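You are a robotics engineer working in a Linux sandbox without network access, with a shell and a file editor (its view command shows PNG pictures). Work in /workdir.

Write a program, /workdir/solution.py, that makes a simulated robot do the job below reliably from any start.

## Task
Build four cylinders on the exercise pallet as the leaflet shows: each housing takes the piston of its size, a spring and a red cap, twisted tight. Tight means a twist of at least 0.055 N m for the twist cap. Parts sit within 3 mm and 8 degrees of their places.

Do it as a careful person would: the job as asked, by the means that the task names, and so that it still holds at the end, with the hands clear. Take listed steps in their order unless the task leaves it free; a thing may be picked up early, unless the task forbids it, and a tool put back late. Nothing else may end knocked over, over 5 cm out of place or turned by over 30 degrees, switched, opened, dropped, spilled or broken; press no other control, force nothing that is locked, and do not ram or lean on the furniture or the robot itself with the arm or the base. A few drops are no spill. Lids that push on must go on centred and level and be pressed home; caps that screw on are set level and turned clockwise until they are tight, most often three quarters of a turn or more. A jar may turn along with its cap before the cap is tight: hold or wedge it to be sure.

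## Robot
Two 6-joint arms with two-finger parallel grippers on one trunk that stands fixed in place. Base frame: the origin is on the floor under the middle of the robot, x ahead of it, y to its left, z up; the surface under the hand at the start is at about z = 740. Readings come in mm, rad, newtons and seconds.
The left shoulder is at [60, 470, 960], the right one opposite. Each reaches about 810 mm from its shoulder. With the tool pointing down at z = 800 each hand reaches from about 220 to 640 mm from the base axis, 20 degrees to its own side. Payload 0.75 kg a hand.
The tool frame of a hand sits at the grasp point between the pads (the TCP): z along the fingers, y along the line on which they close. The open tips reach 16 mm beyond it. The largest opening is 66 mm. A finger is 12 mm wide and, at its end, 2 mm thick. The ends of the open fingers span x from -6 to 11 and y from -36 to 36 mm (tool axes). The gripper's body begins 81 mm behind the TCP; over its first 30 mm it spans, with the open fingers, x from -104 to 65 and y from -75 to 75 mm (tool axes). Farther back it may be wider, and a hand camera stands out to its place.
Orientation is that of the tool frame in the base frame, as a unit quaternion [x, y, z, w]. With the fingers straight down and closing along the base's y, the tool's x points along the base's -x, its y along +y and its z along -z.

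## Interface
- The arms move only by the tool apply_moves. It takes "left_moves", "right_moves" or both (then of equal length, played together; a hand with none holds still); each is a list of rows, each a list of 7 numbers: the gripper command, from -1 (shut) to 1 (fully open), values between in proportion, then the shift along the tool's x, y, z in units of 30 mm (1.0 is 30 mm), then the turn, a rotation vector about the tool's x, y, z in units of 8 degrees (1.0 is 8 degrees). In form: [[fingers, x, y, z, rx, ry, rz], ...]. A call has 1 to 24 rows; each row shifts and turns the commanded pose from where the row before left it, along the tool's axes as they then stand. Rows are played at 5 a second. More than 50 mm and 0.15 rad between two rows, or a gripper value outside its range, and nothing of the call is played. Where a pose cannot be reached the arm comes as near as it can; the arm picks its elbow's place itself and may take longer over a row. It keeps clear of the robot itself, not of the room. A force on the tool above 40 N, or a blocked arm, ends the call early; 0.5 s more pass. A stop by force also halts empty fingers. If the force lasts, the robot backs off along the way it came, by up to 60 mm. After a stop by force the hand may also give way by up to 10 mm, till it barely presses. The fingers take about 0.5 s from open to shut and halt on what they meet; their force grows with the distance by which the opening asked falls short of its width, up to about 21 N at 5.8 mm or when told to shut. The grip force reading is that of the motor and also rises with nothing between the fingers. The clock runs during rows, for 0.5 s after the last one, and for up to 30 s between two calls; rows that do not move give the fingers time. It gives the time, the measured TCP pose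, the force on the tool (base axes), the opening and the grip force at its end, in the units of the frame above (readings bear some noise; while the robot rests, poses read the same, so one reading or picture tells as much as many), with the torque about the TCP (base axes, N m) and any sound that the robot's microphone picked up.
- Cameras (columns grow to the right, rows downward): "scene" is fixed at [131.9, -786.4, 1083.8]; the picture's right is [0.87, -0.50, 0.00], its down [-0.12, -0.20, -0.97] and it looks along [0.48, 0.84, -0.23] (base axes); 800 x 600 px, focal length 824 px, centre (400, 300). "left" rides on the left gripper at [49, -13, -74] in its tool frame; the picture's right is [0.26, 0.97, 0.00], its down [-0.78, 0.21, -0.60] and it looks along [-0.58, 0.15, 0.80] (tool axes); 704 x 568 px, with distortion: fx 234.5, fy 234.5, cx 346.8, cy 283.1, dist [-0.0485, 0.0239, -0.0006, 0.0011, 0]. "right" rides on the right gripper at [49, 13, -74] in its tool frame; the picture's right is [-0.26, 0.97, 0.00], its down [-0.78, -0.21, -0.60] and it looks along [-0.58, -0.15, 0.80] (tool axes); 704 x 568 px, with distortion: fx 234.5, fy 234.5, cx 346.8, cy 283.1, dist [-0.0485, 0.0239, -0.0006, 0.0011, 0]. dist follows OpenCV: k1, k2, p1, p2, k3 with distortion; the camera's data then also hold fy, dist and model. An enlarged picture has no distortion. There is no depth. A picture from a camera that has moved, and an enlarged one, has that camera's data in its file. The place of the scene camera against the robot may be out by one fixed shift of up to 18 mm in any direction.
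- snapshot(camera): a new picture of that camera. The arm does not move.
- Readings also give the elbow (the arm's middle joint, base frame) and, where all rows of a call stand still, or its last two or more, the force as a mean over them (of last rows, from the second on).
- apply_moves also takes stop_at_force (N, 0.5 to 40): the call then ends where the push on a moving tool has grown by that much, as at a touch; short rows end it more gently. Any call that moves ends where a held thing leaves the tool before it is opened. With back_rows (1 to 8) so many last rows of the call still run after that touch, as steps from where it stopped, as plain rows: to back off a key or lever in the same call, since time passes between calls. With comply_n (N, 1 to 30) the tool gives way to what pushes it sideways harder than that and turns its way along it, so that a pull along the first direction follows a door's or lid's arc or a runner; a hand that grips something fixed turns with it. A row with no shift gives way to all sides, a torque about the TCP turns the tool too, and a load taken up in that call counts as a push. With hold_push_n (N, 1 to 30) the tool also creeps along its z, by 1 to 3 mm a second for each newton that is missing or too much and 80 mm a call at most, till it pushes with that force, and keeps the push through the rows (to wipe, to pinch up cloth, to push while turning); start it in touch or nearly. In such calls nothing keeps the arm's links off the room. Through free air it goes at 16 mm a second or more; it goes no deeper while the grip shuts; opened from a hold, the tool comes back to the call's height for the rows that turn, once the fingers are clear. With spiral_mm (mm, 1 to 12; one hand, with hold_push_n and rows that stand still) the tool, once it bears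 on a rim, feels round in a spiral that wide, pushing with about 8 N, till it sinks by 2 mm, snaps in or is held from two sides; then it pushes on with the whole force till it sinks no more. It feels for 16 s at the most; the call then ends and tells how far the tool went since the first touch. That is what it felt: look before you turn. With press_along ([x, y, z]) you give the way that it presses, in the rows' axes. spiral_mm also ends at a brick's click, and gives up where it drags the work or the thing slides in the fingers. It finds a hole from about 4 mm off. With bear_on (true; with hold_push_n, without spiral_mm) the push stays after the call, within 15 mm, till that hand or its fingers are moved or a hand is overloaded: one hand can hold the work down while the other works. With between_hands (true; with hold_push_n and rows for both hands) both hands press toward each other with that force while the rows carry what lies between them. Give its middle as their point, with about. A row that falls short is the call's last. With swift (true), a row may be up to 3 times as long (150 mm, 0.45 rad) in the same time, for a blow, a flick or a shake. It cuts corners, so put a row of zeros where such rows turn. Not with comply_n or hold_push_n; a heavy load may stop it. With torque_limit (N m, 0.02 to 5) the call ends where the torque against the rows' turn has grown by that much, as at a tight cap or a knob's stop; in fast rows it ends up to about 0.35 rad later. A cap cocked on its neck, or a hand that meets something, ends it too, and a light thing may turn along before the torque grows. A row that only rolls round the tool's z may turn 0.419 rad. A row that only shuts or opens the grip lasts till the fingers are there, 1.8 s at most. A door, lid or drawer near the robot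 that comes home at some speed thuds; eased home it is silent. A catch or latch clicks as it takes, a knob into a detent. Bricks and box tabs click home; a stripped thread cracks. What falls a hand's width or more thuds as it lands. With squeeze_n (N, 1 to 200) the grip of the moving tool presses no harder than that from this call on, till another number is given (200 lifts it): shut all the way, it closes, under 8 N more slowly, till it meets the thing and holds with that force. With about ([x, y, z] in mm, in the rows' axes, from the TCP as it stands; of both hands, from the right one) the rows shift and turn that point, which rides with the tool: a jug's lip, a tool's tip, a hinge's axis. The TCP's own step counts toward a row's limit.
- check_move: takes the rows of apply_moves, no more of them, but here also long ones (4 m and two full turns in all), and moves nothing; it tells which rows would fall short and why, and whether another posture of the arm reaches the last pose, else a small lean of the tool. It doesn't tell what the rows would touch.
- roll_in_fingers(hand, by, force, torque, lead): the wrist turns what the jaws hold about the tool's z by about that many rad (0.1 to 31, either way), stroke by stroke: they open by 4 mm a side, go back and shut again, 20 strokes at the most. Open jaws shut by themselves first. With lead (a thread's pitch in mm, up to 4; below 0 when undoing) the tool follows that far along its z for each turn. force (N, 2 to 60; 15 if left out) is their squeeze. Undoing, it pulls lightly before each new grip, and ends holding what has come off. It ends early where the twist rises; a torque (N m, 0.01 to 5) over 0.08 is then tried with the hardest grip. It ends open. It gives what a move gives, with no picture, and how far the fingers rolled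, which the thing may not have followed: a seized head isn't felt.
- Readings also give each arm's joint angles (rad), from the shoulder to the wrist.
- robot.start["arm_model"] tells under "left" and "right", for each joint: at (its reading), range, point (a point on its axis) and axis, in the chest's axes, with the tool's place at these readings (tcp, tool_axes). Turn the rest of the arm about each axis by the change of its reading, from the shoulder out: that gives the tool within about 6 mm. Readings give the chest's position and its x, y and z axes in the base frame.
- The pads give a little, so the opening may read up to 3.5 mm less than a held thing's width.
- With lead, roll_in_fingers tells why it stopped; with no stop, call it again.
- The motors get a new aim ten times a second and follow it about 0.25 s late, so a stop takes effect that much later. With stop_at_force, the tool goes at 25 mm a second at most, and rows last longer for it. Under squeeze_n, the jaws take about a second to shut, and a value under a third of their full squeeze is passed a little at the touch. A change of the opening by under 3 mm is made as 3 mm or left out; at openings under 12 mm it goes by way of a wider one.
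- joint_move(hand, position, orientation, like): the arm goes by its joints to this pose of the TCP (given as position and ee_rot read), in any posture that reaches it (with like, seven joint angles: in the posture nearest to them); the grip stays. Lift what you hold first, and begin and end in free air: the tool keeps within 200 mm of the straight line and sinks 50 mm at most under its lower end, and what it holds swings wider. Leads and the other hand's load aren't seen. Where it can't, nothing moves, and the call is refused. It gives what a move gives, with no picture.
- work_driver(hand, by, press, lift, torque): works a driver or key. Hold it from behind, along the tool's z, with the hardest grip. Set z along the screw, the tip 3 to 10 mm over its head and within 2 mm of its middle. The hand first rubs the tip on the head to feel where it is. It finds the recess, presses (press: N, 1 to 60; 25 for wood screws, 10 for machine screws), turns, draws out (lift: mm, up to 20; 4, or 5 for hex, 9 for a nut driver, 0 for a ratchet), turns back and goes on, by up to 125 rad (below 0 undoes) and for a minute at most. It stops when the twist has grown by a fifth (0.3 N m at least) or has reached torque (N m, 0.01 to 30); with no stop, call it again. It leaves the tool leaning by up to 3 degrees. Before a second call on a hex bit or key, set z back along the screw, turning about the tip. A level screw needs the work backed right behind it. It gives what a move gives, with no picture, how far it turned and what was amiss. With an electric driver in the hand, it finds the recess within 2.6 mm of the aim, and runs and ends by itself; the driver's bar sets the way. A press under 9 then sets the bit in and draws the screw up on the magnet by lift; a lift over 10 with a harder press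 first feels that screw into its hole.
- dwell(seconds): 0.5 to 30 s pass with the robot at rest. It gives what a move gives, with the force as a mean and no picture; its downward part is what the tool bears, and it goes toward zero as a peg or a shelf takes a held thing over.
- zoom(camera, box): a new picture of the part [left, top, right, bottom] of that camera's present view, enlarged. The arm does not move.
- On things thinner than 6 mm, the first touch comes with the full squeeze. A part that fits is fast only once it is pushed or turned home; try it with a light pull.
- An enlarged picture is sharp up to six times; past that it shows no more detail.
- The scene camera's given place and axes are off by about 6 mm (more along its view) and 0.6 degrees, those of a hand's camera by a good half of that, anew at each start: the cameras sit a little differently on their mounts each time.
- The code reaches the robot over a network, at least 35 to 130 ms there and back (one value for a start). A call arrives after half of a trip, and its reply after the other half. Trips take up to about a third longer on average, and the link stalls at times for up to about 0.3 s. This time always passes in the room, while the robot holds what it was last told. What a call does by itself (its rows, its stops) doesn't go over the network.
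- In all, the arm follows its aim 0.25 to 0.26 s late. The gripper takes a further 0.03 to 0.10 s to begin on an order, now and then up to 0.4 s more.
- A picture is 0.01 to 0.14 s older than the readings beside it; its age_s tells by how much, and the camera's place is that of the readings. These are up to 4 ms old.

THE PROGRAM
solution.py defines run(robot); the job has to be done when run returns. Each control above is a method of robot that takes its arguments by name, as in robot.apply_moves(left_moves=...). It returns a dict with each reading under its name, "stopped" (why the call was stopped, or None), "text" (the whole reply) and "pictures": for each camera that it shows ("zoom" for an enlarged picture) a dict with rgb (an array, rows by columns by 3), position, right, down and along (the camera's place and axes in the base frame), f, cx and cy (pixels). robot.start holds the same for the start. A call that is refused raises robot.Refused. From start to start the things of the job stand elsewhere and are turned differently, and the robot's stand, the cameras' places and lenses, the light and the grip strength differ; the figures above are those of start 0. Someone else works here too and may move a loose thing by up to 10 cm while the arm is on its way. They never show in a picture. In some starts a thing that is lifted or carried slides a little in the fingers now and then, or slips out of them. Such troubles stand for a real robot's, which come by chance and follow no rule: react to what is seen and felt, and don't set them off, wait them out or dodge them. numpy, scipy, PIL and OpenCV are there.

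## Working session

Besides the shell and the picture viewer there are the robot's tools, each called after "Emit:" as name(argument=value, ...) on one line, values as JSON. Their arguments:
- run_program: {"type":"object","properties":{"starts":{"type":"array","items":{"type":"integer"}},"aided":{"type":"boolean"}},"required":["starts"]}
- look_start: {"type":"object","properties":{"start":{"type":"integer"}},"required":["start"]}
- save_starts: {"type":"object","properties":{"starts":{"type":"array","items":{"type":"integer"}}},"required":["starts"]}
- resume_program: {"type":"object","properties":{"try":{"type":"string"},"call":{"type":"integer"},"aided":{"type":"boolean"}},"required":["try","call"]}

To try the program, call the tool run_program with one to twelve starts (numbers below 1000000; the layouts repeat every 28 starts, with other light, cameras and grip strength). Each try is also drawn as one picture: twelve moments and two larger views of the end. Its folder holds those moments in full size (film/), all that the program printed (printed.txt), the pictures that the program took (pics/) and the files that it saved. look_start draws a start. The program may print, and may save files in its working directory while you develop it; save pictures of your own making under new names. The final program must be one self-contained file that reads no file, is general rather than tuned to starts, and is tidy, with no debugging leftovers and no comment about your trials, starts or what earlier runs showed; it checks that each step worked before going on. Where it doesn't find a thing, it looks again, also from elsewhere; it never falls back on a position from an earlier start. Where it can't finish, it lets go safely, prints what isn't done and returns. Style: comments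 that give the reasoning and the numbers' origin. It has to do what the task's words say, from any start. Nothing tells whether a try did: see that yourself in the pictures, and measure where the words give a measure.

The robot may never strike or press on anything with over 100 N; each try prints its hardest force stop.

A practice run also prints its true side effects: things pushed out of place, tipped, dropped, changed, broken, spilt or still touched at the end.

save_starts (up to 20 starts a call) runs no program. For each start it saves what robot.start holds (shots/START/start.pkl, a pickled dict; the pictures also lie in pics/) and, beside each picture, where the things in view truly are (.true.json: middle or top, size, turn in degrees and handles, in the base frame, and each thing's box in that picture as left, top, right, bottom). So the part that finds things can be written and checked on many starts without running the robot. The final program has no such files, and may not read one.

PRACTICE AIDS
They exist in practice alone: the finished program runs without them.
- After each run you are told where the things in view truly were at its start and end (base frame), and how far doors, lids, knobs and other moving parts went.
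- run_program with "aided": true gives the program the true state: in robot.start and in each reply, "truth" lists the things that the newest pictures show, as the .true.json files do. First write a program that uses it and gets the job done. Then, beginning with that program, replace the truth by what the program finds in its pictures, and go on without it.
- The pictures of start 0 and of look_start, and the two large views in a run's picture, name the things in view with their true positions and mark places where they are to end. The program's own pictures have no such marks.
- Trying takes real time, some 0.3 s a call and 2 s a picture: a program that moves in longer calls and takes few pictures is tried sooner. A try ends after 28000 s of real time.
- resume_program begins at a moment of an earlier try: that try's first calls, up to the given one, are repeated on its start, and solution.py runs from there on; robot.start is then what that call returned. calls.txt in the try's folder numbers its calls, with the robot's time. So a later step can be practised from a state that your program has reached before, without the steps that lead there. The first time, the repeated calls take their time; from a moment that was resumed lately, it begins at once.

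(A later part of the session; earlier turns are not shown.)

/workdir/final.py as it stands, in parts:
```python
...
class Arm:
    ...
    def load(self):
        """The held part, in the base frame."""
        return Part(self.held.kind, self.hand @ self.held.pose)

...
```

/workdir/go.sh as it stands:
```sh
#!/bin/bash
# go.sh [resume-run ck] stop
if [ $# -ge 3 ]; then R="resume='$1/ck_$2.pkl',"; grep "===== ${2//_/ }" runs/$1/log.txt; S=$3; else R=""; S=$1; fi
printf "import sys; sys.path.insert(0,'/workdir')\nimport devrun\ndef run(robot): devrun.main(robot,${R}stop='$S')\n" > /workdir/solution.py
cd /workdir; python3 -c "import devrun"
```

Emit:
run_program(starts=[328,329,330,331,332,333,334,335,336,337,338,339])

```text
start 328: the program ran to its end; ended at 1058 s after 682 calls; force stops 0; side effects: none; picture: runs/065_start328/film.png
truly, at the start (base frame, mm): narrow housing middle [476.0, 233.0, 760.0], turned -29.0 degrees; narrow piston middle [538.0, 219.0, 760.0], turned -113.0 degrees; piston spring middle [493.0, -356.0, 756.0], turned 85.0 degrees; wide housing middle [629.0, 331.0, 760.0], turned -106.0 degrees; wide piston middle [602.0, 205.0, 760.0], turned 97.0 degrees; piston spring middle [559.0, -238.0, 756.0], turned 76.0 degrees; wide housing middle [519.0, 300.0, 760.0], turned 64.0 degrees; wide piston middle [509.0, 352.0, 760.0], turned 26.0 degrees; piston spring middle [518.0, -238.0, 756.0], turned 115.0 degrees; wide housing middle [601.0, 401.0, 760.0], turned -36.0 degrees; wide piston middle [475.0, 473.0, 747.0], turned 169.0 degrees; piston spring middle [409.0, -239.0, 748.0], turned -122.0 degrees; twist cap middle [623.0, -131.0, 762.0], turned -94.0 degrees; twist cap middle [618.0, -200.0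, 762.0], turned -69.0 degrees; twist cap middle [614.0, -270.0, 762.0], turned -44.0 degrees; twist cap middle [609.0, -339.0, 762.0], turned -19.0 degrees
truly, at the end (base frame, mm): narrow housing middle [576.0, 68.0, 801.0], turned 94.0 degrees; narrow piston middle [576.0, 68.0, 804.0], turned -107.0 degrees; wide housing middle [576.0, 1.0, 801.0], turned 148.0 degrees; piston spring middle [465.0, 70.0, 804.0], turned 92.0 degrees; wide housing middle [465.0, 69.0, 801.0], turned 46.0 degrees; wide piston middle [465.0, 69.0, 804.0], turned -6.0 degrees; wide housing middle [465.0, 1.0, 801.0], turned -78.0 degrees; wide piston middle [465.0, 1.0, 804.0], turned -99.0 degrees; twist cap middle [576.0, 68.0, 814.0], turned -11.0 degrees; twist cap middle [576.0, 1.0, 814.0], turned -88.0 degrees; twist cap middle [465.0, 69.0, 814.0], turned -87.0 degrees; twist cap middle [465.0, 1.0, 814.0], turned -36.0 degrees; hose plug middle [498.0, -422.0, 746.0], turned -90.0 degrees; hose plug middle [498.0, -458.0, 746.0], turned 90.0 degrees; hose plug middle [498.0, 492.0, 746.0], turned 90.0 degrees; housing board middle [565.0, 300.0, 744.0], turned -90.0 degrees
The far left cylinder is built; its cap took 0.18 N m.
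The far right cylinder is built; its cap took 0.08 N m.
The near left cylinder is built; its cap took 0.09 N m.
The near right cylinder is built; its cap took 0.10 N m.

start 329: the program ran to its end; ended at 982 s after 670 calls; force stops 0; side effects: none; picture: runs/065_start329/film.png
truly, at the start (base frame, mm): narrow housing middle [647.0, 351.0, 760.0], turned 176.0 degrees; narrow piston middle [477.0, 212.0, 760.0], turned 134.0 degrees; piston spring middle [561.0, -116.0, 756.0], turned -121.0 degrees; wide housing middle [473.0, 418.0, 760.0], turned -101.0 degrees; wide piston middle [592.0, 427.0, 760.0], turned -7.0 degrees; piston spring middle [685.0, -167.0, 747.0], turned -92.0 degrees; wide housing middle [650.0, 427.0, 760.0], turned 28.0 degrees; wide piston middle [489.0, 280.0, 760.0], turned 44.0 degrees; piston spring middle [525.0, -265.0, 756.0], turned -90.0 degrees; wide housing middle [669.0, 148.0, 757.0], turned 166.0 degrees; wide piston middle [548.0, 230.0, 760.0], turned -64.0 degrees; piston spring middle [413.0, -303.0, 748.0], turned 71.0 degrees; twist cap middle [610.0, -126.0, 762.0], turned -90.0 degrees; twist cap middle [610.0, -195.0, 762.0], turned -65.0 degrees; twist cap middle [610.0, -265.0, 762.0], turned -40.0 degrees; twist cap middle [610.0, -334.0, 762.0], turned -15.0 degrees
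truly, at the end (base frame, mm): narrow housing middle [575.0, 68.0, 801.0], turned 150.0 degrees; wide housing middle [576.0, 0.0, 801.0], turned -12.0 degrees; wide piston middle [466.0, 0.0, 804.0], turned -62.0 degrees; wide housing middle [465.0, 0.0, 801.0], turned -27.0 degrees; wide housing middle [466.0, 69.0, 801.0], turned 171.0 degrees; twist cap middle [575.0, 68.0, 814.0], turned -115.0 degrees; twist cap middle [576.0, 0.0, 814.0], turned -118.0 degrees; twist cap middle [466.0, 69.0, 814.0], turned -79.0 degrees; twist cap middle [465.0, 0.0, 814.0], turned -30.0 degrees; hose plug middle [498.0, -422.0, 746.0], turned -90.0 degrees; housing board middle [565.0, 300.0, 744.0], turned -90.0 degrees; hose plug middle [498.0, 492.0, 746.0], turned 90.0 degrees; cap board middle [568.0, -230.0, 753.0], turned -90.0 degrees; hose plug middle [498.0, 528.0, 746.0], turned -90.0 degrees; hose plug middle [498.0, 557.0, 746.0], turned 90.0 degrees; air hose middle [601.0, -440.0, 743.0]
The far left cylinder is built; its cap took 0.08 N m.
The far right cylinder is built; its cap took 0.15 N m.
The near left cylinder is built; its cap took 0.08 N m.
The near right cylinder is built; its cap took 0.16 N m.

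start 330: the program ran to its end; ended at 986 s after 674 calls; force stops 0; side effects: none; picture: runs/065_start330/film.png
truly, at the start (base frame, mm): narrow housing middle [543.0, 267.0, 760.0], turned -53.0 degrees; narrow piston middle [662.0, 263.0, 760.0], turned 38.0 degrees; piston spring middle [520.0, -157.0, 756.0], turned 7.0 degrees; wide housing middle [481.0, 198.0, 760.0], turned 168.0 degrees; wide piston middle [696.0, 191.0, 747.0], turned -104.0 degrees; piston spring middle [551.0, -303.0, 756.0], turned 2.0 degrees; wide housing middle [580.0, 387.0, 760.0], turned 136.0 degrees; wide piston middle [625.0, 260.0, 760.0], turned 22.0 degrees; piston spring middle [511.0, -276.0, 756.0], turned 132.0 degrees; wide housing middle [469.0, 377.0, 760.0], turned 53.0 degrees; wide piston middle [484.0, 326.0, 760.0], turned 90.0 degrees; piston spring middle [403.0, -237.0, 748.0], turned -34.0 degrees; twist cap middle [613.0, -127.0, 762.0], turned -88.0 degrees; twist cap middle [616.0, -196.0, 762.0], turned -63.0 degrees; twist cap middle [619.0, -266.0, 762.0], turned -38.0 degrees; twist cap middle [622.0, -335.0, 762.0], turned -13.0 degrees
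truly, at the end (base frame, mm): narrow housing middle [576.0, 68.0, 801.0], turned -95.0 degrees; piston spring middle [576.0, 67.0, 804.0], turned 55.0 degrees; wide housing middle [576.0, 1.0, 801.0], turned -109.0 degrees; wide piston middle [466.0, 1.0, 804.0], turned 108.0 degrees; piston spring middle [466.0, 70.0, 804.0], turned 50.0 degrees; wide housing middle [465.0, 1.0, 801.0], turned 99.0 degrees; wide piston middle [466.0, 69.0, 804.0], turned -19.0 degrees; wide housing middle [466.0, 69.0, 801.0], turned 16.0 degrees; twist cap middle [576.0, 68.0, 814.0], turned -65.0 degrees; twist cap middle [576.0, 1.0, 814.0], turned -91.0 degrees; twist cap middle [466.0, 69.0, 814.0], turned -37.0 degrees; twist cap middle [465.0, 1.0, 814.0], turned -29.0 degrees; hose plug middle [498.0, 492.0, 746.0], turned 90.0 degrees; housing board middle [565.0, 300.0, 744.0], turned -90.0 degrees; hose plug middle [498.0, 528.0, 746.0], turned -90.0 degrees; cap board middle [574.0, -232.0, 753.0], turned -88.0 degrees
The far left cylinder is built; its cap took 0.09 N m.
The far right cylinder is built; its cap took 0.10 N m.
The near left cylinder is built; its cap took 0.09 N m.
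The near right cylinder is built; its cap took 0.09 N m.

start 331: the program ran to its end; ended at 1309 s after 816 calls; force stops 0; side effects: none; picture: runs/065_start331/film.png
truly, at the start (base frame, mm): narrow housing middle [546.0, 386.0, 760.0], turned -140.0 degrees; narrow piston middle [649.0, 131.0, 746.0], turned -35.0 degrees; piston spring middle [531.0, -138.0, 756.0], turned 134.0 degrees; wide housing middle [615.0, 407.0, 760.0], turned -127.0 degrees; wide piston middle [676.0, 330.0, 755.0], turned -132.0 degrees; piston spring middle [539.0, -245.0, 756.0], turned 10.0 degrees; wide housing middle [454.0, 367.0, 758.0], turned -90.0 degrees; wide piston middle [517.0, 186.0, 760.0], turned -85.0 degrees; piston spring middle [395.0, -330.0, 748.0], turned 47.0 degrees; wide housing middle [455.0, 434.0, 758.0], turned 70.0 degrees; wide piston middle [489.0, 292.0, 760.0], turned -169.0 degrees; piston spring middle [481.0, -216.0, 756.0], turned 107.0 degrees; twist cap middle [610.0, -126.0, 762.0], turned -90.0 degrees; twist cap middle [610.0, -195.0, 762.0], turned -65.0 degrees; twist cap middle [610.0, -265.0, 762.0], turned -40.0 degrees; twist cap middle [610.0, -335.0, 762.0], turned -15.0 degrees
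truly, at the end (base frame, mm): narrow housing middle [577.0, 68.0, 801.0], turned 148.0 degrees; piston spring middle [465.0, 69.0, 804.0], turned 149.0 degrees; wide housing middle [576.0, 0.0, 801.0], turned 141.0 degrees; wide piston middle [465.0, 1.0, 804.0], turned 166.0 degrees; wide housing middle [466.0, 69.0, 801.0], turned 21.0 degrees; wide housing middle [465.0, 1.0, 801.0], turned 153.0 degrees; wide piston middle [466.0, 69.0, 804.0], turned 154.0 degrees; twist cap middle [577.0, 68.0, 814.0], turned -120.0 degrees; twist cap middle [576.0, 0.0, 814.0], turned -162.0 degrees; twist cap middle [466.0, 69.0, 814.0], turned -37.0 degrees; twist cap middle [465.0, 1.0, 814.0], turned -34.0 degrees; hose plug middle [498.0, -422.0, 746.0], turned -90.0 degrees; hose plug middle [498.0, -458.0, 746.0], turned 90.0 degrees; hose plug middle [498.0, 492.0, 746.0], turned 90.0 degrees; housing board middle [565.0, 300.0, 744.0], turned -90.0 degrees; cap board middle [567.0, -230.0, 753.0], turned -90.0 degrees
The far left cylinder is built; its cap took 0.20 N m.
The far right cylinder is built; its cap took 0.07 N m.
The near left cylinder is built; its cap took 0.09 N m.
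The near right cylinder is built; its cap took 0.14 N m.

start 332: the program ran to its end; ended at 979 s after 671 calls; force stops 0; side effects: none; picture: runs/065_start332/film.png
truly, at the start (base frame, mm): narrow housing middle [660.0, 329.0, 760.0], turned -77.0 degrees; narrow piston middle [673.0, 159.0, 752.0], turned -110.0 degrees; piston spring middle [486.0, -155.0, 756.0], turned -53.0 degrees; wide housing middle [471.0, 448.0, 758.0], turned 98.0 degrees; wide piston middle [550.0, 271.0, 760.0], turned 82.0 degrees; piston spring middle [540.0, -152.0, 756.0], turned -46.0 degrees; wide housing middle [454.0, 325.0, 758.0], turned 128.0 degrees; wide piston middle [663.0, 421.0, 760.0], turned 104.0 degrees; piston spring middle [521.0, -234.0, 756.0], turned 147.0 degrees; wide housing middle [580.0, 431.0, 760.0], turned -102.0 degrees; wide piston middle [580.0, 195.0, 760.0], turned -13.0 degrees; piston spring middle [492.0, -298.0, 756.0], turned -110.0 degrees; twist cap middle [605.0, -129.0, 762.0], turned -88.0 degrees; twist cap middle [607.0, -199.0, 762.0], turned -63.0 degrees; twist cap middle [610.0, -268.0, 762.0], turned -38.0 degrees; twist cap middle [612.0, -338.0, 762.0], turned -13.0 degrees
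truly, at the end (base frame, mm): narrow housing middle [577.0, 68.0, 801.0], turned -107.0 degrees; wide housing middle [576.0, 1.0, 801.0], turned -42.0 degrees; wide housing middle [466.0, 69.0, 801.0], turned -104.0 degrees; wide piston middle [465.0, 2.0, 804.0], turned 46.0 degrees; wide housing middle [465.0, 1.0, 801.0], turned -147.0 degrees; twist cap middle [577.0, 68.0, 814.0], turned -53.0 degrees; twist cap middle [576.0, 1.0, 814.0], turned -72.0 degrees; twist cap middle [466.0, 69.0, 814.0], turned -65.0 degrees; twist cap middle [465.0, 1.0, 814.0], turned -34.0 degrees; hose plug middle [498.0, 492.0, 746.0], turned 90.0 degrees; housing board middle [565.0, 300.0, 744.0], turned -90.0 degrees; cap board middle [564.0, -234.0, 753.0], turned -88.0 degrees; hose plug middle [498.0, 528.0, 746.0], turned -90.0 degrees; hose plug middle [498.0, 557.0, 746.0], turned 90.0 degrees; air hose middle [601.0, -440.0, 743.0]; hose plug middle [498.0, 593.0, 746.0], turned -90.0 degrees
The far left cylinder is built; its cap took 0.14 N m.
The far right cylinder is built; its cap took 0.10 N m.
The near left cylinder is built; its cap took 0.12 N m.
The near right cylinder is built; its cap took 0.15 N m.

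start 333: the program ran to its end; ended at 1400 s after 801 calls; force stops 0; side effects: none; picture: runs/065_start333/film.png
truly, at the start (base frame, mm): narrow housing middle [523.0, 283.0, 760.0], turned 7.0 degrees; narrow piston middle [688.0, 176.0, 746.0], turned -88.0 degrees; piston spring middle [493.0, -125.0, 756.0], turned -25.0 degrees; wide housing middle [610.0, 196.0, 760.0], turned -50.0 degrees; wide piston middle [487.0, 336.0, 760.0], turned -61.0 degrees; piston spring middle [476.0, -367.0, 756.0], turned 32.0 degrees; wide housing middle [476.0, 415.0, 760.0], turned 81.0 degrees; wide piston middle [654.0, 357.0, 760.0], turned -85.0 degrees; piston spring middle [460.0, -237.0, 756.0], turned 49.0 degrees; wide housing middle [610.0, 265.0, 760.0], turned 30.0 degrees; wide piston middle [493.0, 194.0, 760.0], turned 73.0 degrees; piston spring middle [522.0, -217.0, 756.0], turned -160.0 degrees; twist cap middle [603.0, -133.0, 762.0], turned -92.0 degrees; twist cap middle [601.0, -202.0, 762.0], turned -67.0 degrees; twist cap middle [599.0, -272.0, 762.0], turned -42.0 degrees; twist cap middle [597.0, -341.0, 762.0], turned -17.0 degrees
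truly, at the end (base frame, mm): narrow housing middle [576.0, 68.0, 801.0], turned -55.0 degrees; narrow piston middle [577.0, 68.0, 804.0], turned -90.0 degrees; wide housing middle [576.0, 1.0, 801.0], turned -99.0 degrees; wide piston middle [466.0, 69.0, 804.0], turned -93.0 degrees; piston spring middle [467.0, 1.0, 804.0], turned 40.0 degrees; wide housing middle [465.0, 1.0, 801.0], turned -24.0 degrees; wide piston middle [466.0, 1.0, 804.0], turned -142.0 degrees; wide housing middle [466.0, 69.0, 801.0], turned -7.0 degrees; wide piston middle [576.0, 0.0, 804.0], turned 168.0 degrees; twist cap middle [576.0, 68.0, 814.0], turned -95.0 degrees; twist cap middle [576.0, 1.0, 814.0], turned -42.0 degrees; twist cap middle [466.0, 69.0, 814.0], turned -39.0 degrees; twist cap middle [465.0, 1.0, 814.0], turned -67.0 degrees; hose plug middle [498.0, -422.0, 746.0], turned -90.0 degrees; hose plug middle [498.0, -487.0, 746.0], turned -90.0 degrees; hose plug middle [498.0, 492.0, 746.0], turned 90.0 degrees
The far left cylinder is built; its cap took 0.14 N m.
The far right cylinder is built; its cap took 0.12 N m.
The near left cylinder is built; its cap took 0.11 N m.
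The near right cylinder is built; its cap took 0.10 N m.

start 334: the program ran to its end; ended at 1079 s after 719 calls; force stops 0; side effects: none; picture: runs/065_start334/film.png
truly, at the start (base frame, mm): narrow housing middle [600.0, 300.0, 760.0], turned -179.0 degrees; narrow piston middle [486.0, 313.0, 760.0], turned 21.0 degrees; piston spring middle [540.0, -155.0, 756.0], turned 30.0 degrees; wide housing middle [600.0, 168.0, 760.0], turned 167.0 degrees; wide piston middle [478.0, 186.0, 760.0], turned -10.0 degrees; piston spring middle [560.0, -365.0, 756.0], turned 164.0 degrees; wide housing middle [631.0, 399.0, 760.0], turned 124.0 degrees; wide piston middle [472.0, 395.0, 760.0], turned -10.0 degrees; piston spring middle [489.0, -248.0, 756.0], turned -163.0 degrees; wide housing middle [459.0, 251.0, 759.0], turned 5.0 degrees; wide piston middle [551.0, 247.0, 760.0], turned 45.0 degrees; piston spring middle [420.0, -209.0, 748.0], turned 55.0 degrees; twist cap middle [610.0, -126.0, 762.0], turned -90.0 degrees; twist cap middle [610.0, -195.0, 762.0], turned -65.0 degrees; twist cap middle [610.0, -265.0, 762.0], turned -40.0 degrees; twist cap middle [610.0, -335.0, 762.0], turned -15.0 degrees
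truly, at the end (base frame, mm): narrow housing middle [576.0, 67.0, 801.0], turned 130.0 degrees; narrow piston middle [576.0, 67.0, 804.0], turned 119.0 degrees; wide housing middle [575.0, 1.0, 801.0], turned 121.0 degrees; wide piston middle [576.0, 1.0, 804.0], turned 50.0 degrees; wide housing middle [465.0, 2.0, 801.0], turned 77.0 degrees; wide piston middle [465.0, 2.0, 804.0], turned -30.0 degrees; wide housing middle [465.0, 70.0, 801.0], turned 112.0 degrees; wide piston middle [465.0, 71.0, 804.0], turned 2.0 degrees; twist cap middle [575.0, 1.0, 814.0], turned -156.0 degrees; twist cap middle [576.0, 67.0, 814.0], turned -92.0 degrees; twist cap middle [465.0, 70.0, 814.0], turned -71.0 degrees; twist cap middle [465.0, 2.0, 814.0], turned -53.0 degrees; hose plug middle [498.0, -422.0, 746.0], turned -90.0 degrees; hose plug middle [498.0, 492.0, 746.0], turned 90.0 degrees; housing board middle [565.0, 300.0, 744.0], turned -90.0 degrees; cap board middle [569.0, -234.0, 753.0], turned -91.0 degrees
The far left cylinder is built; its cap took 0.10 N m.
The far right cylinder is built; its cap took 0.17 N m.
The near left cylinder is built; its cap took 0.09 N m.
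The near right cylinder is built; its cap took 0.13 N m.

start 335: the program ran to its end; ended at 1016 s after 684 calls; force stops 0; side effects: none; picture: runs/065_start335/film.png
truly, at the start (base frame, mm): narrow housing middle [455.0, 193.0, 758.0], turned 67.0 degrees; narrow piston middle [596.0, 406.0, 760.0], turned -110.0 degrees; piston spring middle [464.0, -390.0, 747.0], turned 167.0 degrees; wide housing middle [610.0, 196.0, 760.0], turned -50.0 degrees; wide piston middle [496.0, 396.0, 760.0], turned 24.0 degrees; piston spring middle [554.0, -228.0, 756.0], turned -144.0 degrees; wide housing middle [461.0, 308.0, 760.0], turned -131.0 degrees; wide piston middle [559.0, 380.0, 760.0], turned -71.0 degrees; piston spring middle [481.0, -265.0, 756.0], turned 4.0 degrees; wide housing middle [540.0, 254.0, 760.0], turned -109.0 degrees; wide piston middle [453.0, 418.0, 755.0], turned 95.0 degrees; piston spring middle [397.0, -304.0, 748.0], turned -169.0 degrees; twist cap middle [626.0, -138.0, 762.0], turned -94.0 degrees; twist cap middle [622.0, -208.0, 762.0], turned -69.0 degrees; twist cap middle [617.0, -277.0, 762.0], turned -44.0 degrees; twist cap middle [613.0, -347.0, 762.0], turned -19.0 degrees
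truly, at the end (base frame, mm): narrow housing middle [575.0, 70.0, 801.0], turned -158.0 degrees; wide housing middle [576.0, 2.0, 801.0], turned -93.0 degrees; wide housing middle [466.0, 0.0, 801.0], turned -27.0 degrees; wide piston middle [466.0, 0.0, 804.0], turned -86.0 degrees; wide housing middle [465.0, 68.0, 801.0], turned -126.0 degrees; wide piston middle [465.0, 68.0, 804.0], turned 78.0 degrees; twist cap middle [575.0, 70.0, 814.0], turned -98.0 degrees; twist cap middle [576.0, 2.0, 814.0], turned -83.0 degrees; twist cap middle [465.0, 68.0, 814.0], turned -54.0 degrees; twist cap middle [466.0, 0.0, 814.0], turned -16.0 degrees; hose plug middle [498.0, -422.0, 746.0], turned -90.0 degrees; hose plug middle [498.0, -458.0, 746.0], turned 90.0 degrees; hose plug middle [498.0, -487.0, 746.0], turned -90.0 degrees; hose plug middle [498.0, 492.0, 746.0], turned 90.0 degrees; housing board middle [565.0, 300.0, 744.0], turned -90.0 degrees; hose plug middle [498.0, -523.0, 746.0], turned 90.0 degrees
The far left cylinder is built; its cap took 0.10 N m.
The far right cylinder is built; its cap took 0.08 N m.
The near left cylinder is built; its cap took 0.10 N m.
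The near right cylinder is built; its cap took 0.15 N m.

start 336: the program ran to its end; ended at 1080 s after 698 calls; force stops 0; side effects: none; picture: runs/065_start336/film.png
truly, at the start (base frame, mm): narrow housing middle [678.0, 380.0, 757.0], turned -113.0 degrees; narrow piston middle [486.0, 362.0, 760.0], turned -126.0 degrees; piston spring middle [691.0, -351.0, 747.0], turned -92.0 degrees; wide housing middle [556.0, 338.0, 760.0], turned -47.0 degrees; wide piston middle [480.0, 419.0, 760.0], turned 178.0 degrees; piston spring middle [562.0, -361.0, 756.0], turned 169.0 degrees; wide housing middle [634.0, 450.0, 758.0], turned -96.0 degrees; wide piston middle [469.0, 323.0, 760.0], turned 77.0 degrees; piston spring middle [407.0, -256.0, 748.0], turned -173.0 degrees; wide housing middle [525.0, 189.0, 760.0], turned -11.0 degrees; wide piston middle [656.0, 317.0, 760.0], turned -78.0 degrees; piston spring middle [513.0, -224.0, 756.0], turned 100.0 degrees; twist cap middle [611.0, -140.0, 762.0], turned -89.0 degrees; twist cap middle [611.0, -210.0, 762.0], turned -64.0 degrees; twist cap middle [612.0, -279.0, 762.0], turned -39.0 degrees; twist cap middle [613.0, -349.0, 762.0], turned -14.0 degrees
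truly, at the end (base frame, mm): narrow housing middle [577.0, 68.0, 801.0], turned -161.0 degrees; wide housing middle [576.0, 1.0, 801.0], turned -139.0 degrees; wide housing middle [465.0, 0.0, 801.0], turned 145.0 degrees; wide housing middle [466.0, 68.0, 801.0], turned -27.0 degrees; wide piston middle [465.0, 0.0, 804.0], turned -124.0 degrees; twist cap middle [577.0, 68.0, 814.0], turned -82.0 degrees; twist cap middle [576.0, 1.0, 814.0], turned -40.0 degrees; twist cap middle [466.0, 68.0, 814.0], turned -39.0 degrees; twist cap middle [465.0, 0.0, 814.0], turned -36.0 degrees; hose plug middle [498.0, -422.0, 746.0], turned -90.0 degrees; hose plug middle [498.0, 492.0, 746.0], turned 90.0 degrees; housing board middle [565.0, 300.0, 744.0], turned -90.0 degrees; cap board middle [569.0, -243.0, 753.0], turned -89.0 degrees; hose plug middle [498.0, 528.0, 746.0], turned -90.0 degrees; hose plug middle [498.0, 557.0, 746.0], turned 90.0 degrees; air hose middle [601.0, -440.0, 743.0]
The far left cylinder is built; its cap took 0.07 N m.
The far right cylinder is built; its cap took 0.07 N m.
The near left cylinder is built; its cap took 0.09 N m.
The near right cylinder is built; its cap took 0.08 N m.

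start 337: the program ran to its end; ended at 1010 s after 674 calls; force stops 0; side effects: none; picture: runs/065_start337/film.png
truly, at the start (base frame, mm): narrow housing middle [635.0, 418.0, 760.0], turned 81.0 degrees; narrow piston middle [485.0, 358.0, 760.0], turned 154.0 degrees; piston spring middle [504.0, -177.0, 756.0], turned -130.0 degrees; wide housing middle [483.0, 230.0, 760.0], turned -176.0 degrees; wide piston middle [677.0, 251.0, 755.0], turned 124.0 degrees; piston spring middle [553.0, -330.0, 756.0], turned -79.0 degrees; wide housing middle [542.0, 342.0, 760.0], turned -61.0 degrees; wide piston middle [612.0, 284.0, 760.0], turned -90.0 degrees; piston spring middle [498.0, -277.0, 756.0], turned 136.0 degrees; wide housing middle [629.0, 190.0, 760.0], turned 35.0 degrees; wide piston middle [454.0, 440.0, 755.0], turned -48.0 degrees; piston spring middle [483.0, -233.0, 756.0], turned -29.0 degrees; twist cap middle [602.0, -132.0, 762.0], turned -88.0 degrees; twist cap middle [604.0, -201.0, 762.0], turned -63.0 degrees; twist cap middle [606.0, -271.0, 762.0], turned -38.0 degrees; twist cap middle [608.0, -341.0, 762.0], turned -13.0 degrees
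truly, at the end (base frame, mm): narrow housing middle [575.0, 68.0, 801.0], turned 25.0 degrees; narrow piston middle [576.0, 68.0, 804.0], turned -94.0 degrees; wide housing middle [575.0, 1.0, 801.0], turned -74.0 degrees; wide piston middle [465.0, 69.0, 804.0], turned 104.0 degrees; wide housing middle [465.0, 1.0, 801.0], turned -102.0 degrees; wide housing middle [466.0, 69.0, 801.0], turned 8.0 degrees; wide piston middle [465.0, 2.0, 804.0], turned -89.0 degrees; twist cap middle [575.0, 1.0, 814.0], turned -152.0 degrees; twist cap middle [576.0, 68.0, 814.0], turned -60.0 degrees; twist cap middle [466.0, 69.0, 814.0], turned -38.0 degrees; twist cap middle [465.0, 1.0, 814.0], turned -31.0 degrees; hose plug middle [498.0, -422.0, 746.0], turned -90.0 degrees; hose plug middle [498.0, -458.0, 746.0], turned 90.0 degrees; hose plug middle [498.0, -487.0, 746.0], turned -90.0 degrees; hose plug middle [498.0, 492.0, 746.0], turned 90.0 degrees; housing board middle [565.0, 300.0, 744.0], turned -90.0 degrees
The far left cylinder is built; its cap took 0.09 N m.
The far right cylinder is built; its cap took 0.12 N m.
The near left cylinder is built; its cap took 0.10 N m.
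The near right cylinder is built; its cap took 0.16 N m.

start 338: the program ran to its end; ended at 1132 s after 721 calls; force stops 0; side effects: none; picture: runs/065_start338/film.png
truly, at the start (base frame, mm): narrow housing middle [467.0, 232.0, 760.0], turned -71.0 degrees; narrow piston middle [621.0, 329.0, 760.0], turned 71.0 degrees; piston spring middle [646.0, -358.0, 756.0], turned -17.0 degrees; wide housing middle [645.0, 200.0, 760.0], turned 97.0 degrees; wide piston middle [453.0, 423.0, 755.0], turned -127.0 degrees; piston spring middle [476.0, -187.0, 756.0], turned -70.0 degrees; wide housing middle [452.0, 307.0, 757.0], turned 48.0 degrees; wide piston middle [589.0, 133.0, 747.0], turned 16.0 degrees; piston spring middle [495.0, -289.0, 756.0], turned -100.0 degrees; wide housing middle [671.0, 272.0, 759.0], turned -4.0 degrees; wide piston middle [621.0, 276.0, 760.0], turned -168.0 degrees; piston spring middle [457.0, -351.0, 756.0], turned -36.0 degrees; twist cap middle [599.0, -134.0, 762.0], turned -91.0 degrees; twist cap middle [598.0, -204.0, 762.0], turned -66.0 degrees; twist cap middle [597.0, -273.0, 762.0], turned -41.0 degrees; twist cap middle [595.0, -343.0, 762.0], turned -16.0 degrees
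truly, at the end (base frame, mm): narrow housing middle [575.0, 68.0, 801.0], turned 54.0 degrees; piston spring middle [465.0, 1.0, 804.0], turned 13.0 degrees; wide housing middle [577.0, 0.0, 801.0], turned 96.0 degrees; wide piston middle [466.0, 1.0, 804.0], turned 170.0 degrees; wide housing middle [465.0, 68.0, 801.0], turned 173.0 degrees; wide housing middle [465.0, 0.0, 801.0], turned -59.0 degrees; wide piston middle [465.0, 68.0, 804.0], turned 166.0 degrees; twist cap middle [575.0, 68.0, 814.0], turned -87.0 degrees; twist cap middle [577.0, 0.0, 814.0], turned -18.0 degrees; twist cap middle [465.0, 68.0, 814.0], turned -87.0 degrees; twist cap middle [465.0, 0.0, 814.0], turned -32.0 degrees; hose plug middle [498.0, -422.0, 746.0], turned -90.0 degrees; hose plug middle [498.0, 492.0, 746.0], turned 90.0 degrees; housing board middle [565.0, 300.0, 744.0], turned -90.0 degrees; cap board middle [555.0, -238.0, 753.0], turned -91.0 degrees; hose plug middle [498.0, 528.0, 746.0], turned -90.0 degrees
The far left cylinder is built; its cap took 0.08 N m.
The far right cylinder is built; its cap took 0.08 N m.
The near left cylinder is built; its cap took 0.07 N m.
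The near right cylinder is built; its cap took 0.14 N m.

start 339: the program ran to its end; ended at 1215 s after 749 calls; force stops 0; side effects: none; picture: runs/065_start339/film.png
truly, at the start (base frame, mm): narrow housing middle [456.0, 254.0, 758.0], turned 127.0 degrees; narrow piston middle [639.0, 257.0, 760.0], turned -17.0 degrees; piston spring middle [673.0, -90.0, 748.0], turned 0.0 degrees; wide housing middle [601.0, 170.0, 760.0], turned -77.0 degrees; wide piston middle [438.0, 315.0, 747.0], turned 39.0 degrees; piston spring middle [558.0, -171.0, 756.0], turned -122.0 degrees; wide housing middle [483.0, 424.0, 760.0], turned -31.0 degrees; wide piston middle [587.0, 469.0, 748.0], turned -35.0 degrees; piston spring middle [427.0, -280.0, 748.0], turned -157.0 degrees; wide housing middle [604.0, 324.0, 760.0], turned 118.0 degrees; wide piston middle [566.0, 253.0, 760.0], turned -173.0 degrees; piston spring middle [472.0, -233.0, 756.0], turned -53.0 degrees; twist cap middle [610.0, -126.0, 762.0], turned -90.0 degrees; twist cap middle [610.0, -195.0, 762.0], turned -65.0 degrees; twist cap middle [610.0, -265.0, 762.0], turned -40.0 degrees; twist cap middle [610.0, -335.0, 762.0], turned -15.0 degrees
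truly, at the end (base frame, mm): narrow housing middle [576.0, 67.0, 801.0], turned -112.0 degrees; narrow piston middle [576.0, 68.0, 804.0], turned -45.0 degrees; piston spring middle [466.0, 1.0, 804.0], turned 68.0 degrees; wide housing middle [576.0, 0.0, 801.0], turned -138.0 degrees; wide piston middle [576.0, 0.0, 804.0], turned -19.0 degrees; piston spring middle [576.0, 68.0, 804.0], turned -82.0 degrees; wide housing middle [465.0, 1.0, 801.0], turned -127.0 degrees; wide piston middle [465.0, 1.0, 804.0], turned 20.0 degrees; wide housing middle [466.0, 69.0, 801.0], turned 82.0 degrees; wide piston middle [465.0, 69.0, 804.0], turned 163.0 degrees; twist cap middle [576.0, 67.0, 814.0], turned -118.0 degrees; twist cap middle [576.0, 0.0, 814.0], turned -145.0 degrees; twist cap middle [466.0, 69.0, 814.0], turned -37.0 degrees; twist cap middle [465.0, 1.0, 814.0], turned -44.0 degrees; hose plug middle [498.0, -422.0, 746.0], turned -90.0 degrees; hose plug middle [498.0, -458.0, 746.0], turned 90.0 degrees
The far left cylinder is built; its cap took 0.09 N m.
The far right cylinder is built; its cap took 0.13 N m.
The near left cylinder is built; its cap took 0.13 N m.
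The near right cylinder is built; its cap took 0.09 N m.
```

```bash
cd /workdir; cp solution.py sol_065.py; ls runs/065_start333 runs/065_start333/film; python3 -c "
import cv2; print(cv2.imread('runs/065_start333/film.png').shape)"
```

```text
runs/065_start333:
calls.txt
film
film.png
pics
printed.txt
solution.py

runs/065_start333/film:
00_0s.png
01_51s.png
02_92s.png
03_147s.png
04_207s.png
05_331s.png
06_462s.png
07_678s.png
08_798s.png
09_1003s.png
10_1172s.png
11_1400s.png
(1000, 1280, 3)
```

View /workdir/runs/065_start333/film.png

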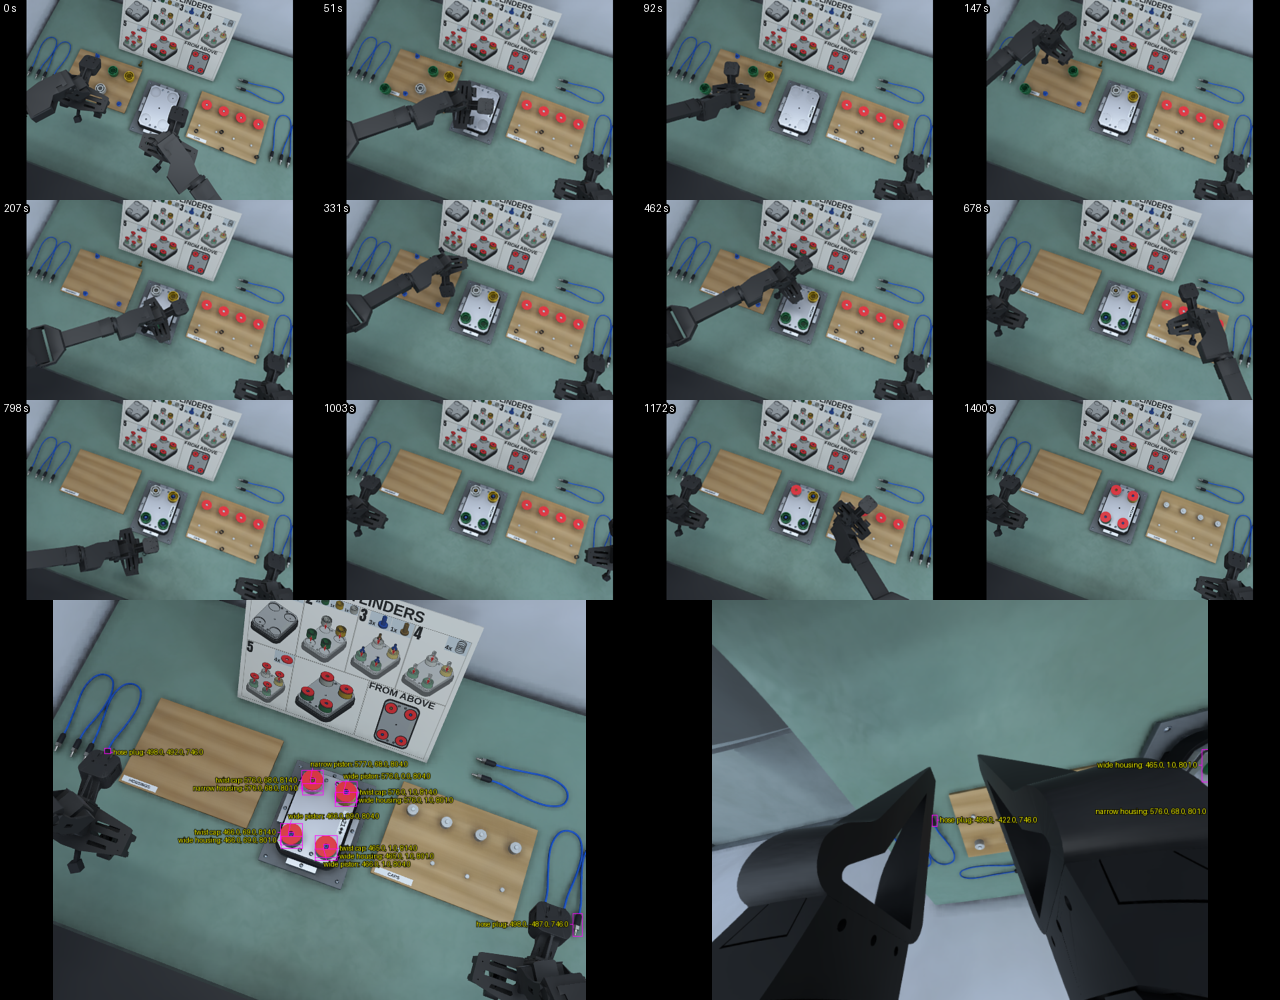

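```bash
cd /workdir && cat > ends.py <<'E'
import cv2,glob,sys,numpy as np
ims=[]
for d in sorted(glob.glob('runs/%s_*'%sys.argv[1])):
    f=sorted(glob.glob(d+'/film/*.png'))[-1]; im=cv2.imread(f); im=cv2.resize(im,(532,399),interpolation=cv2.INTER_AREA)
    cv2.putText(im,d[-3:],(5,20),0,.7,(255,255,255),2); ims.append(im)
while len(ims)%3: ims.append(0*ims[0])
cv2.imwrite('v/m.png',np.vstack([np.hstack(ims[i:i+3]) for i in range(0,len(ims),3)]))
E
python3 ends.py 065; tail -3 runs/065_start333/calls.txt; grep -c . runs/065_start333/calls.txt; ls runs/065_start333/pics | wc -l
```

```text
799 1396.0 s apply_moves
800 1396.1 s zoom
801 1400.1 s apply_moves
801
588
```

View /workdir/v/m.png

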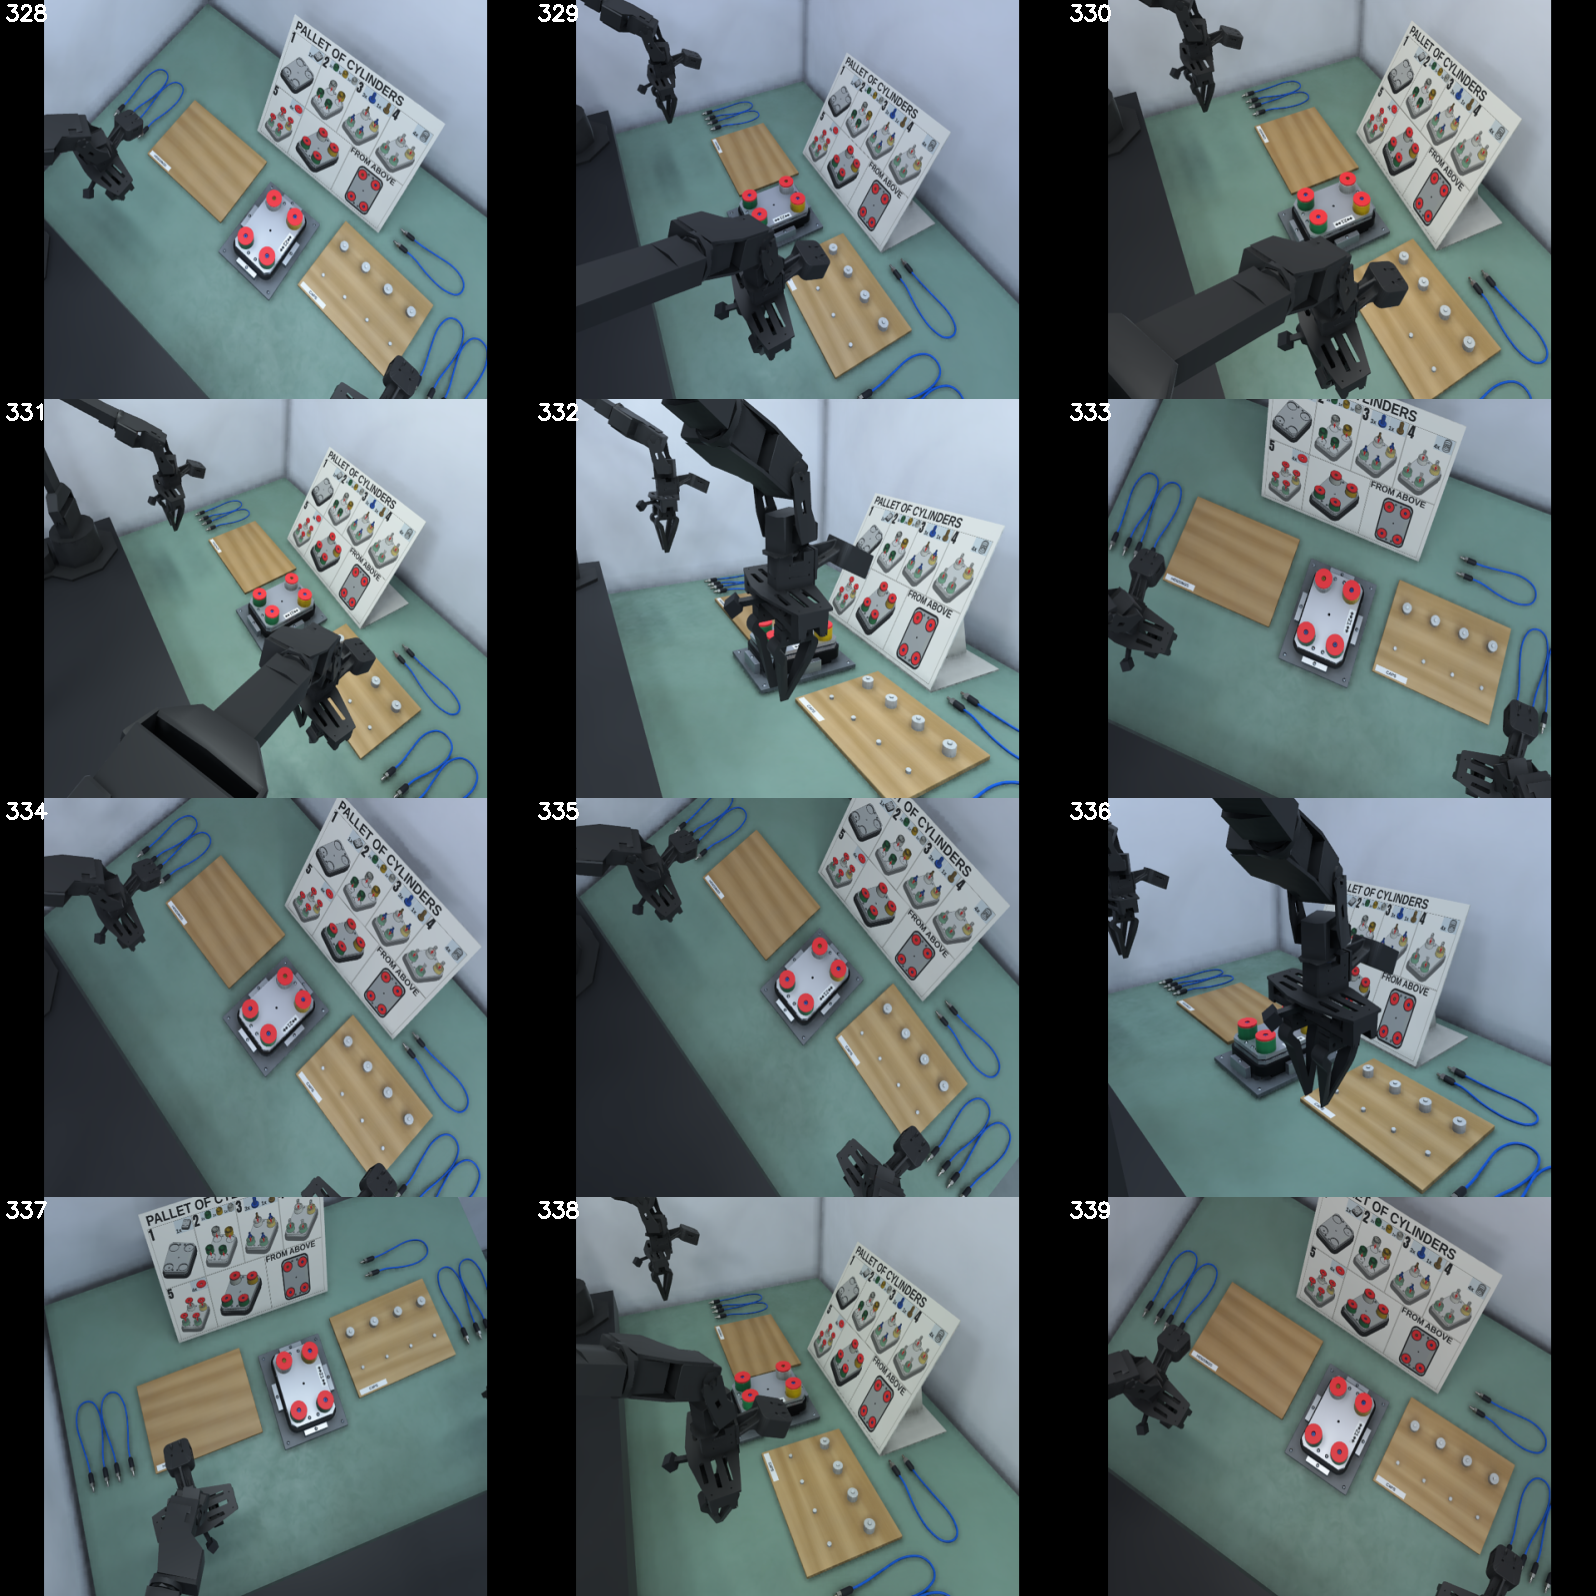

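```bash
cd /workdir && f=$(ls shots/*/pics/*scene.true.json | head -1); python3 - "$f" <<'E'
import json,sys
d=json.load(open(sys.argv[1]))
print(type(d), list(d)[:10] if isinstance(d,dict) else len(d))
T=d['things'] if isinstance(d,dict) else d
seen=set()
for t in T:
    if t['name'] not in seen and ('spring' in t['name'] or 'pallet' in t['name'] or 'cap' in t['name']): print(t); seen.add(t['name'])
if isinstance(d,dict):
    for k in d:
        if k!='things': print(k,str(d[k])[:600])
E
ls runs/064_start316/pics | tail -5
```

```text
<class 'dict'> ['time_s', 'things']
{'name': 'piston spring', 'centre': [691.0, -351.0, 747.0], 'size': [14.0, 14.0, 17.0], 'yaw': -92.0, 'tilt': 90, 'foot_top_z': [740.0, 755.0], 'box': [692, 491, 717, 510]}
{'name': 'twist cap', 'centre': [611.0, -140.0, 762.0], 'size': [40.0, 40.0, 8.0], 'yaw': -89.0, 'tilt': 0, 'foot_top_z': [758.0, 766.0], 'box': [471, 415, 510, 434]}
time_s 0.0
755_zoom.png
763_zoom.json
763_zoom.png
771_zoom.json
771_zoom.png
```

```bash
cd /workdir && ls runs/064_start316/pics | grep -c true; ls runs/064_start316/pics | head -12; ls runs/064_start316 | grep -v '^x0\|^ck_'; ls runs/065_start333/pics | head -8; du -sh runs; df -h /workdir | tail -1
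```

```text
0
000_left.json
000_left.png
000_right.json
000_right.png
000_scene.json
000_scene.png
002_right.json
002_right.png
004_zoom.json
004_zoom.png
007_zoom.json
007_zoom.png
calls.txt
film
film.png
log.txt
pics
printed.txt
solution.py
000_left.json
000_left.png
000_right.json
000_right.png
000_scene.json
000_scene.png
002_right.json
002_right.png
21G	runs
/dev/vda        252G   23G   59G  28% /
```

```bash
cd /workdir && ./go.sh zzz; cp -r src src_bak_065
```

```text
(no output)
```

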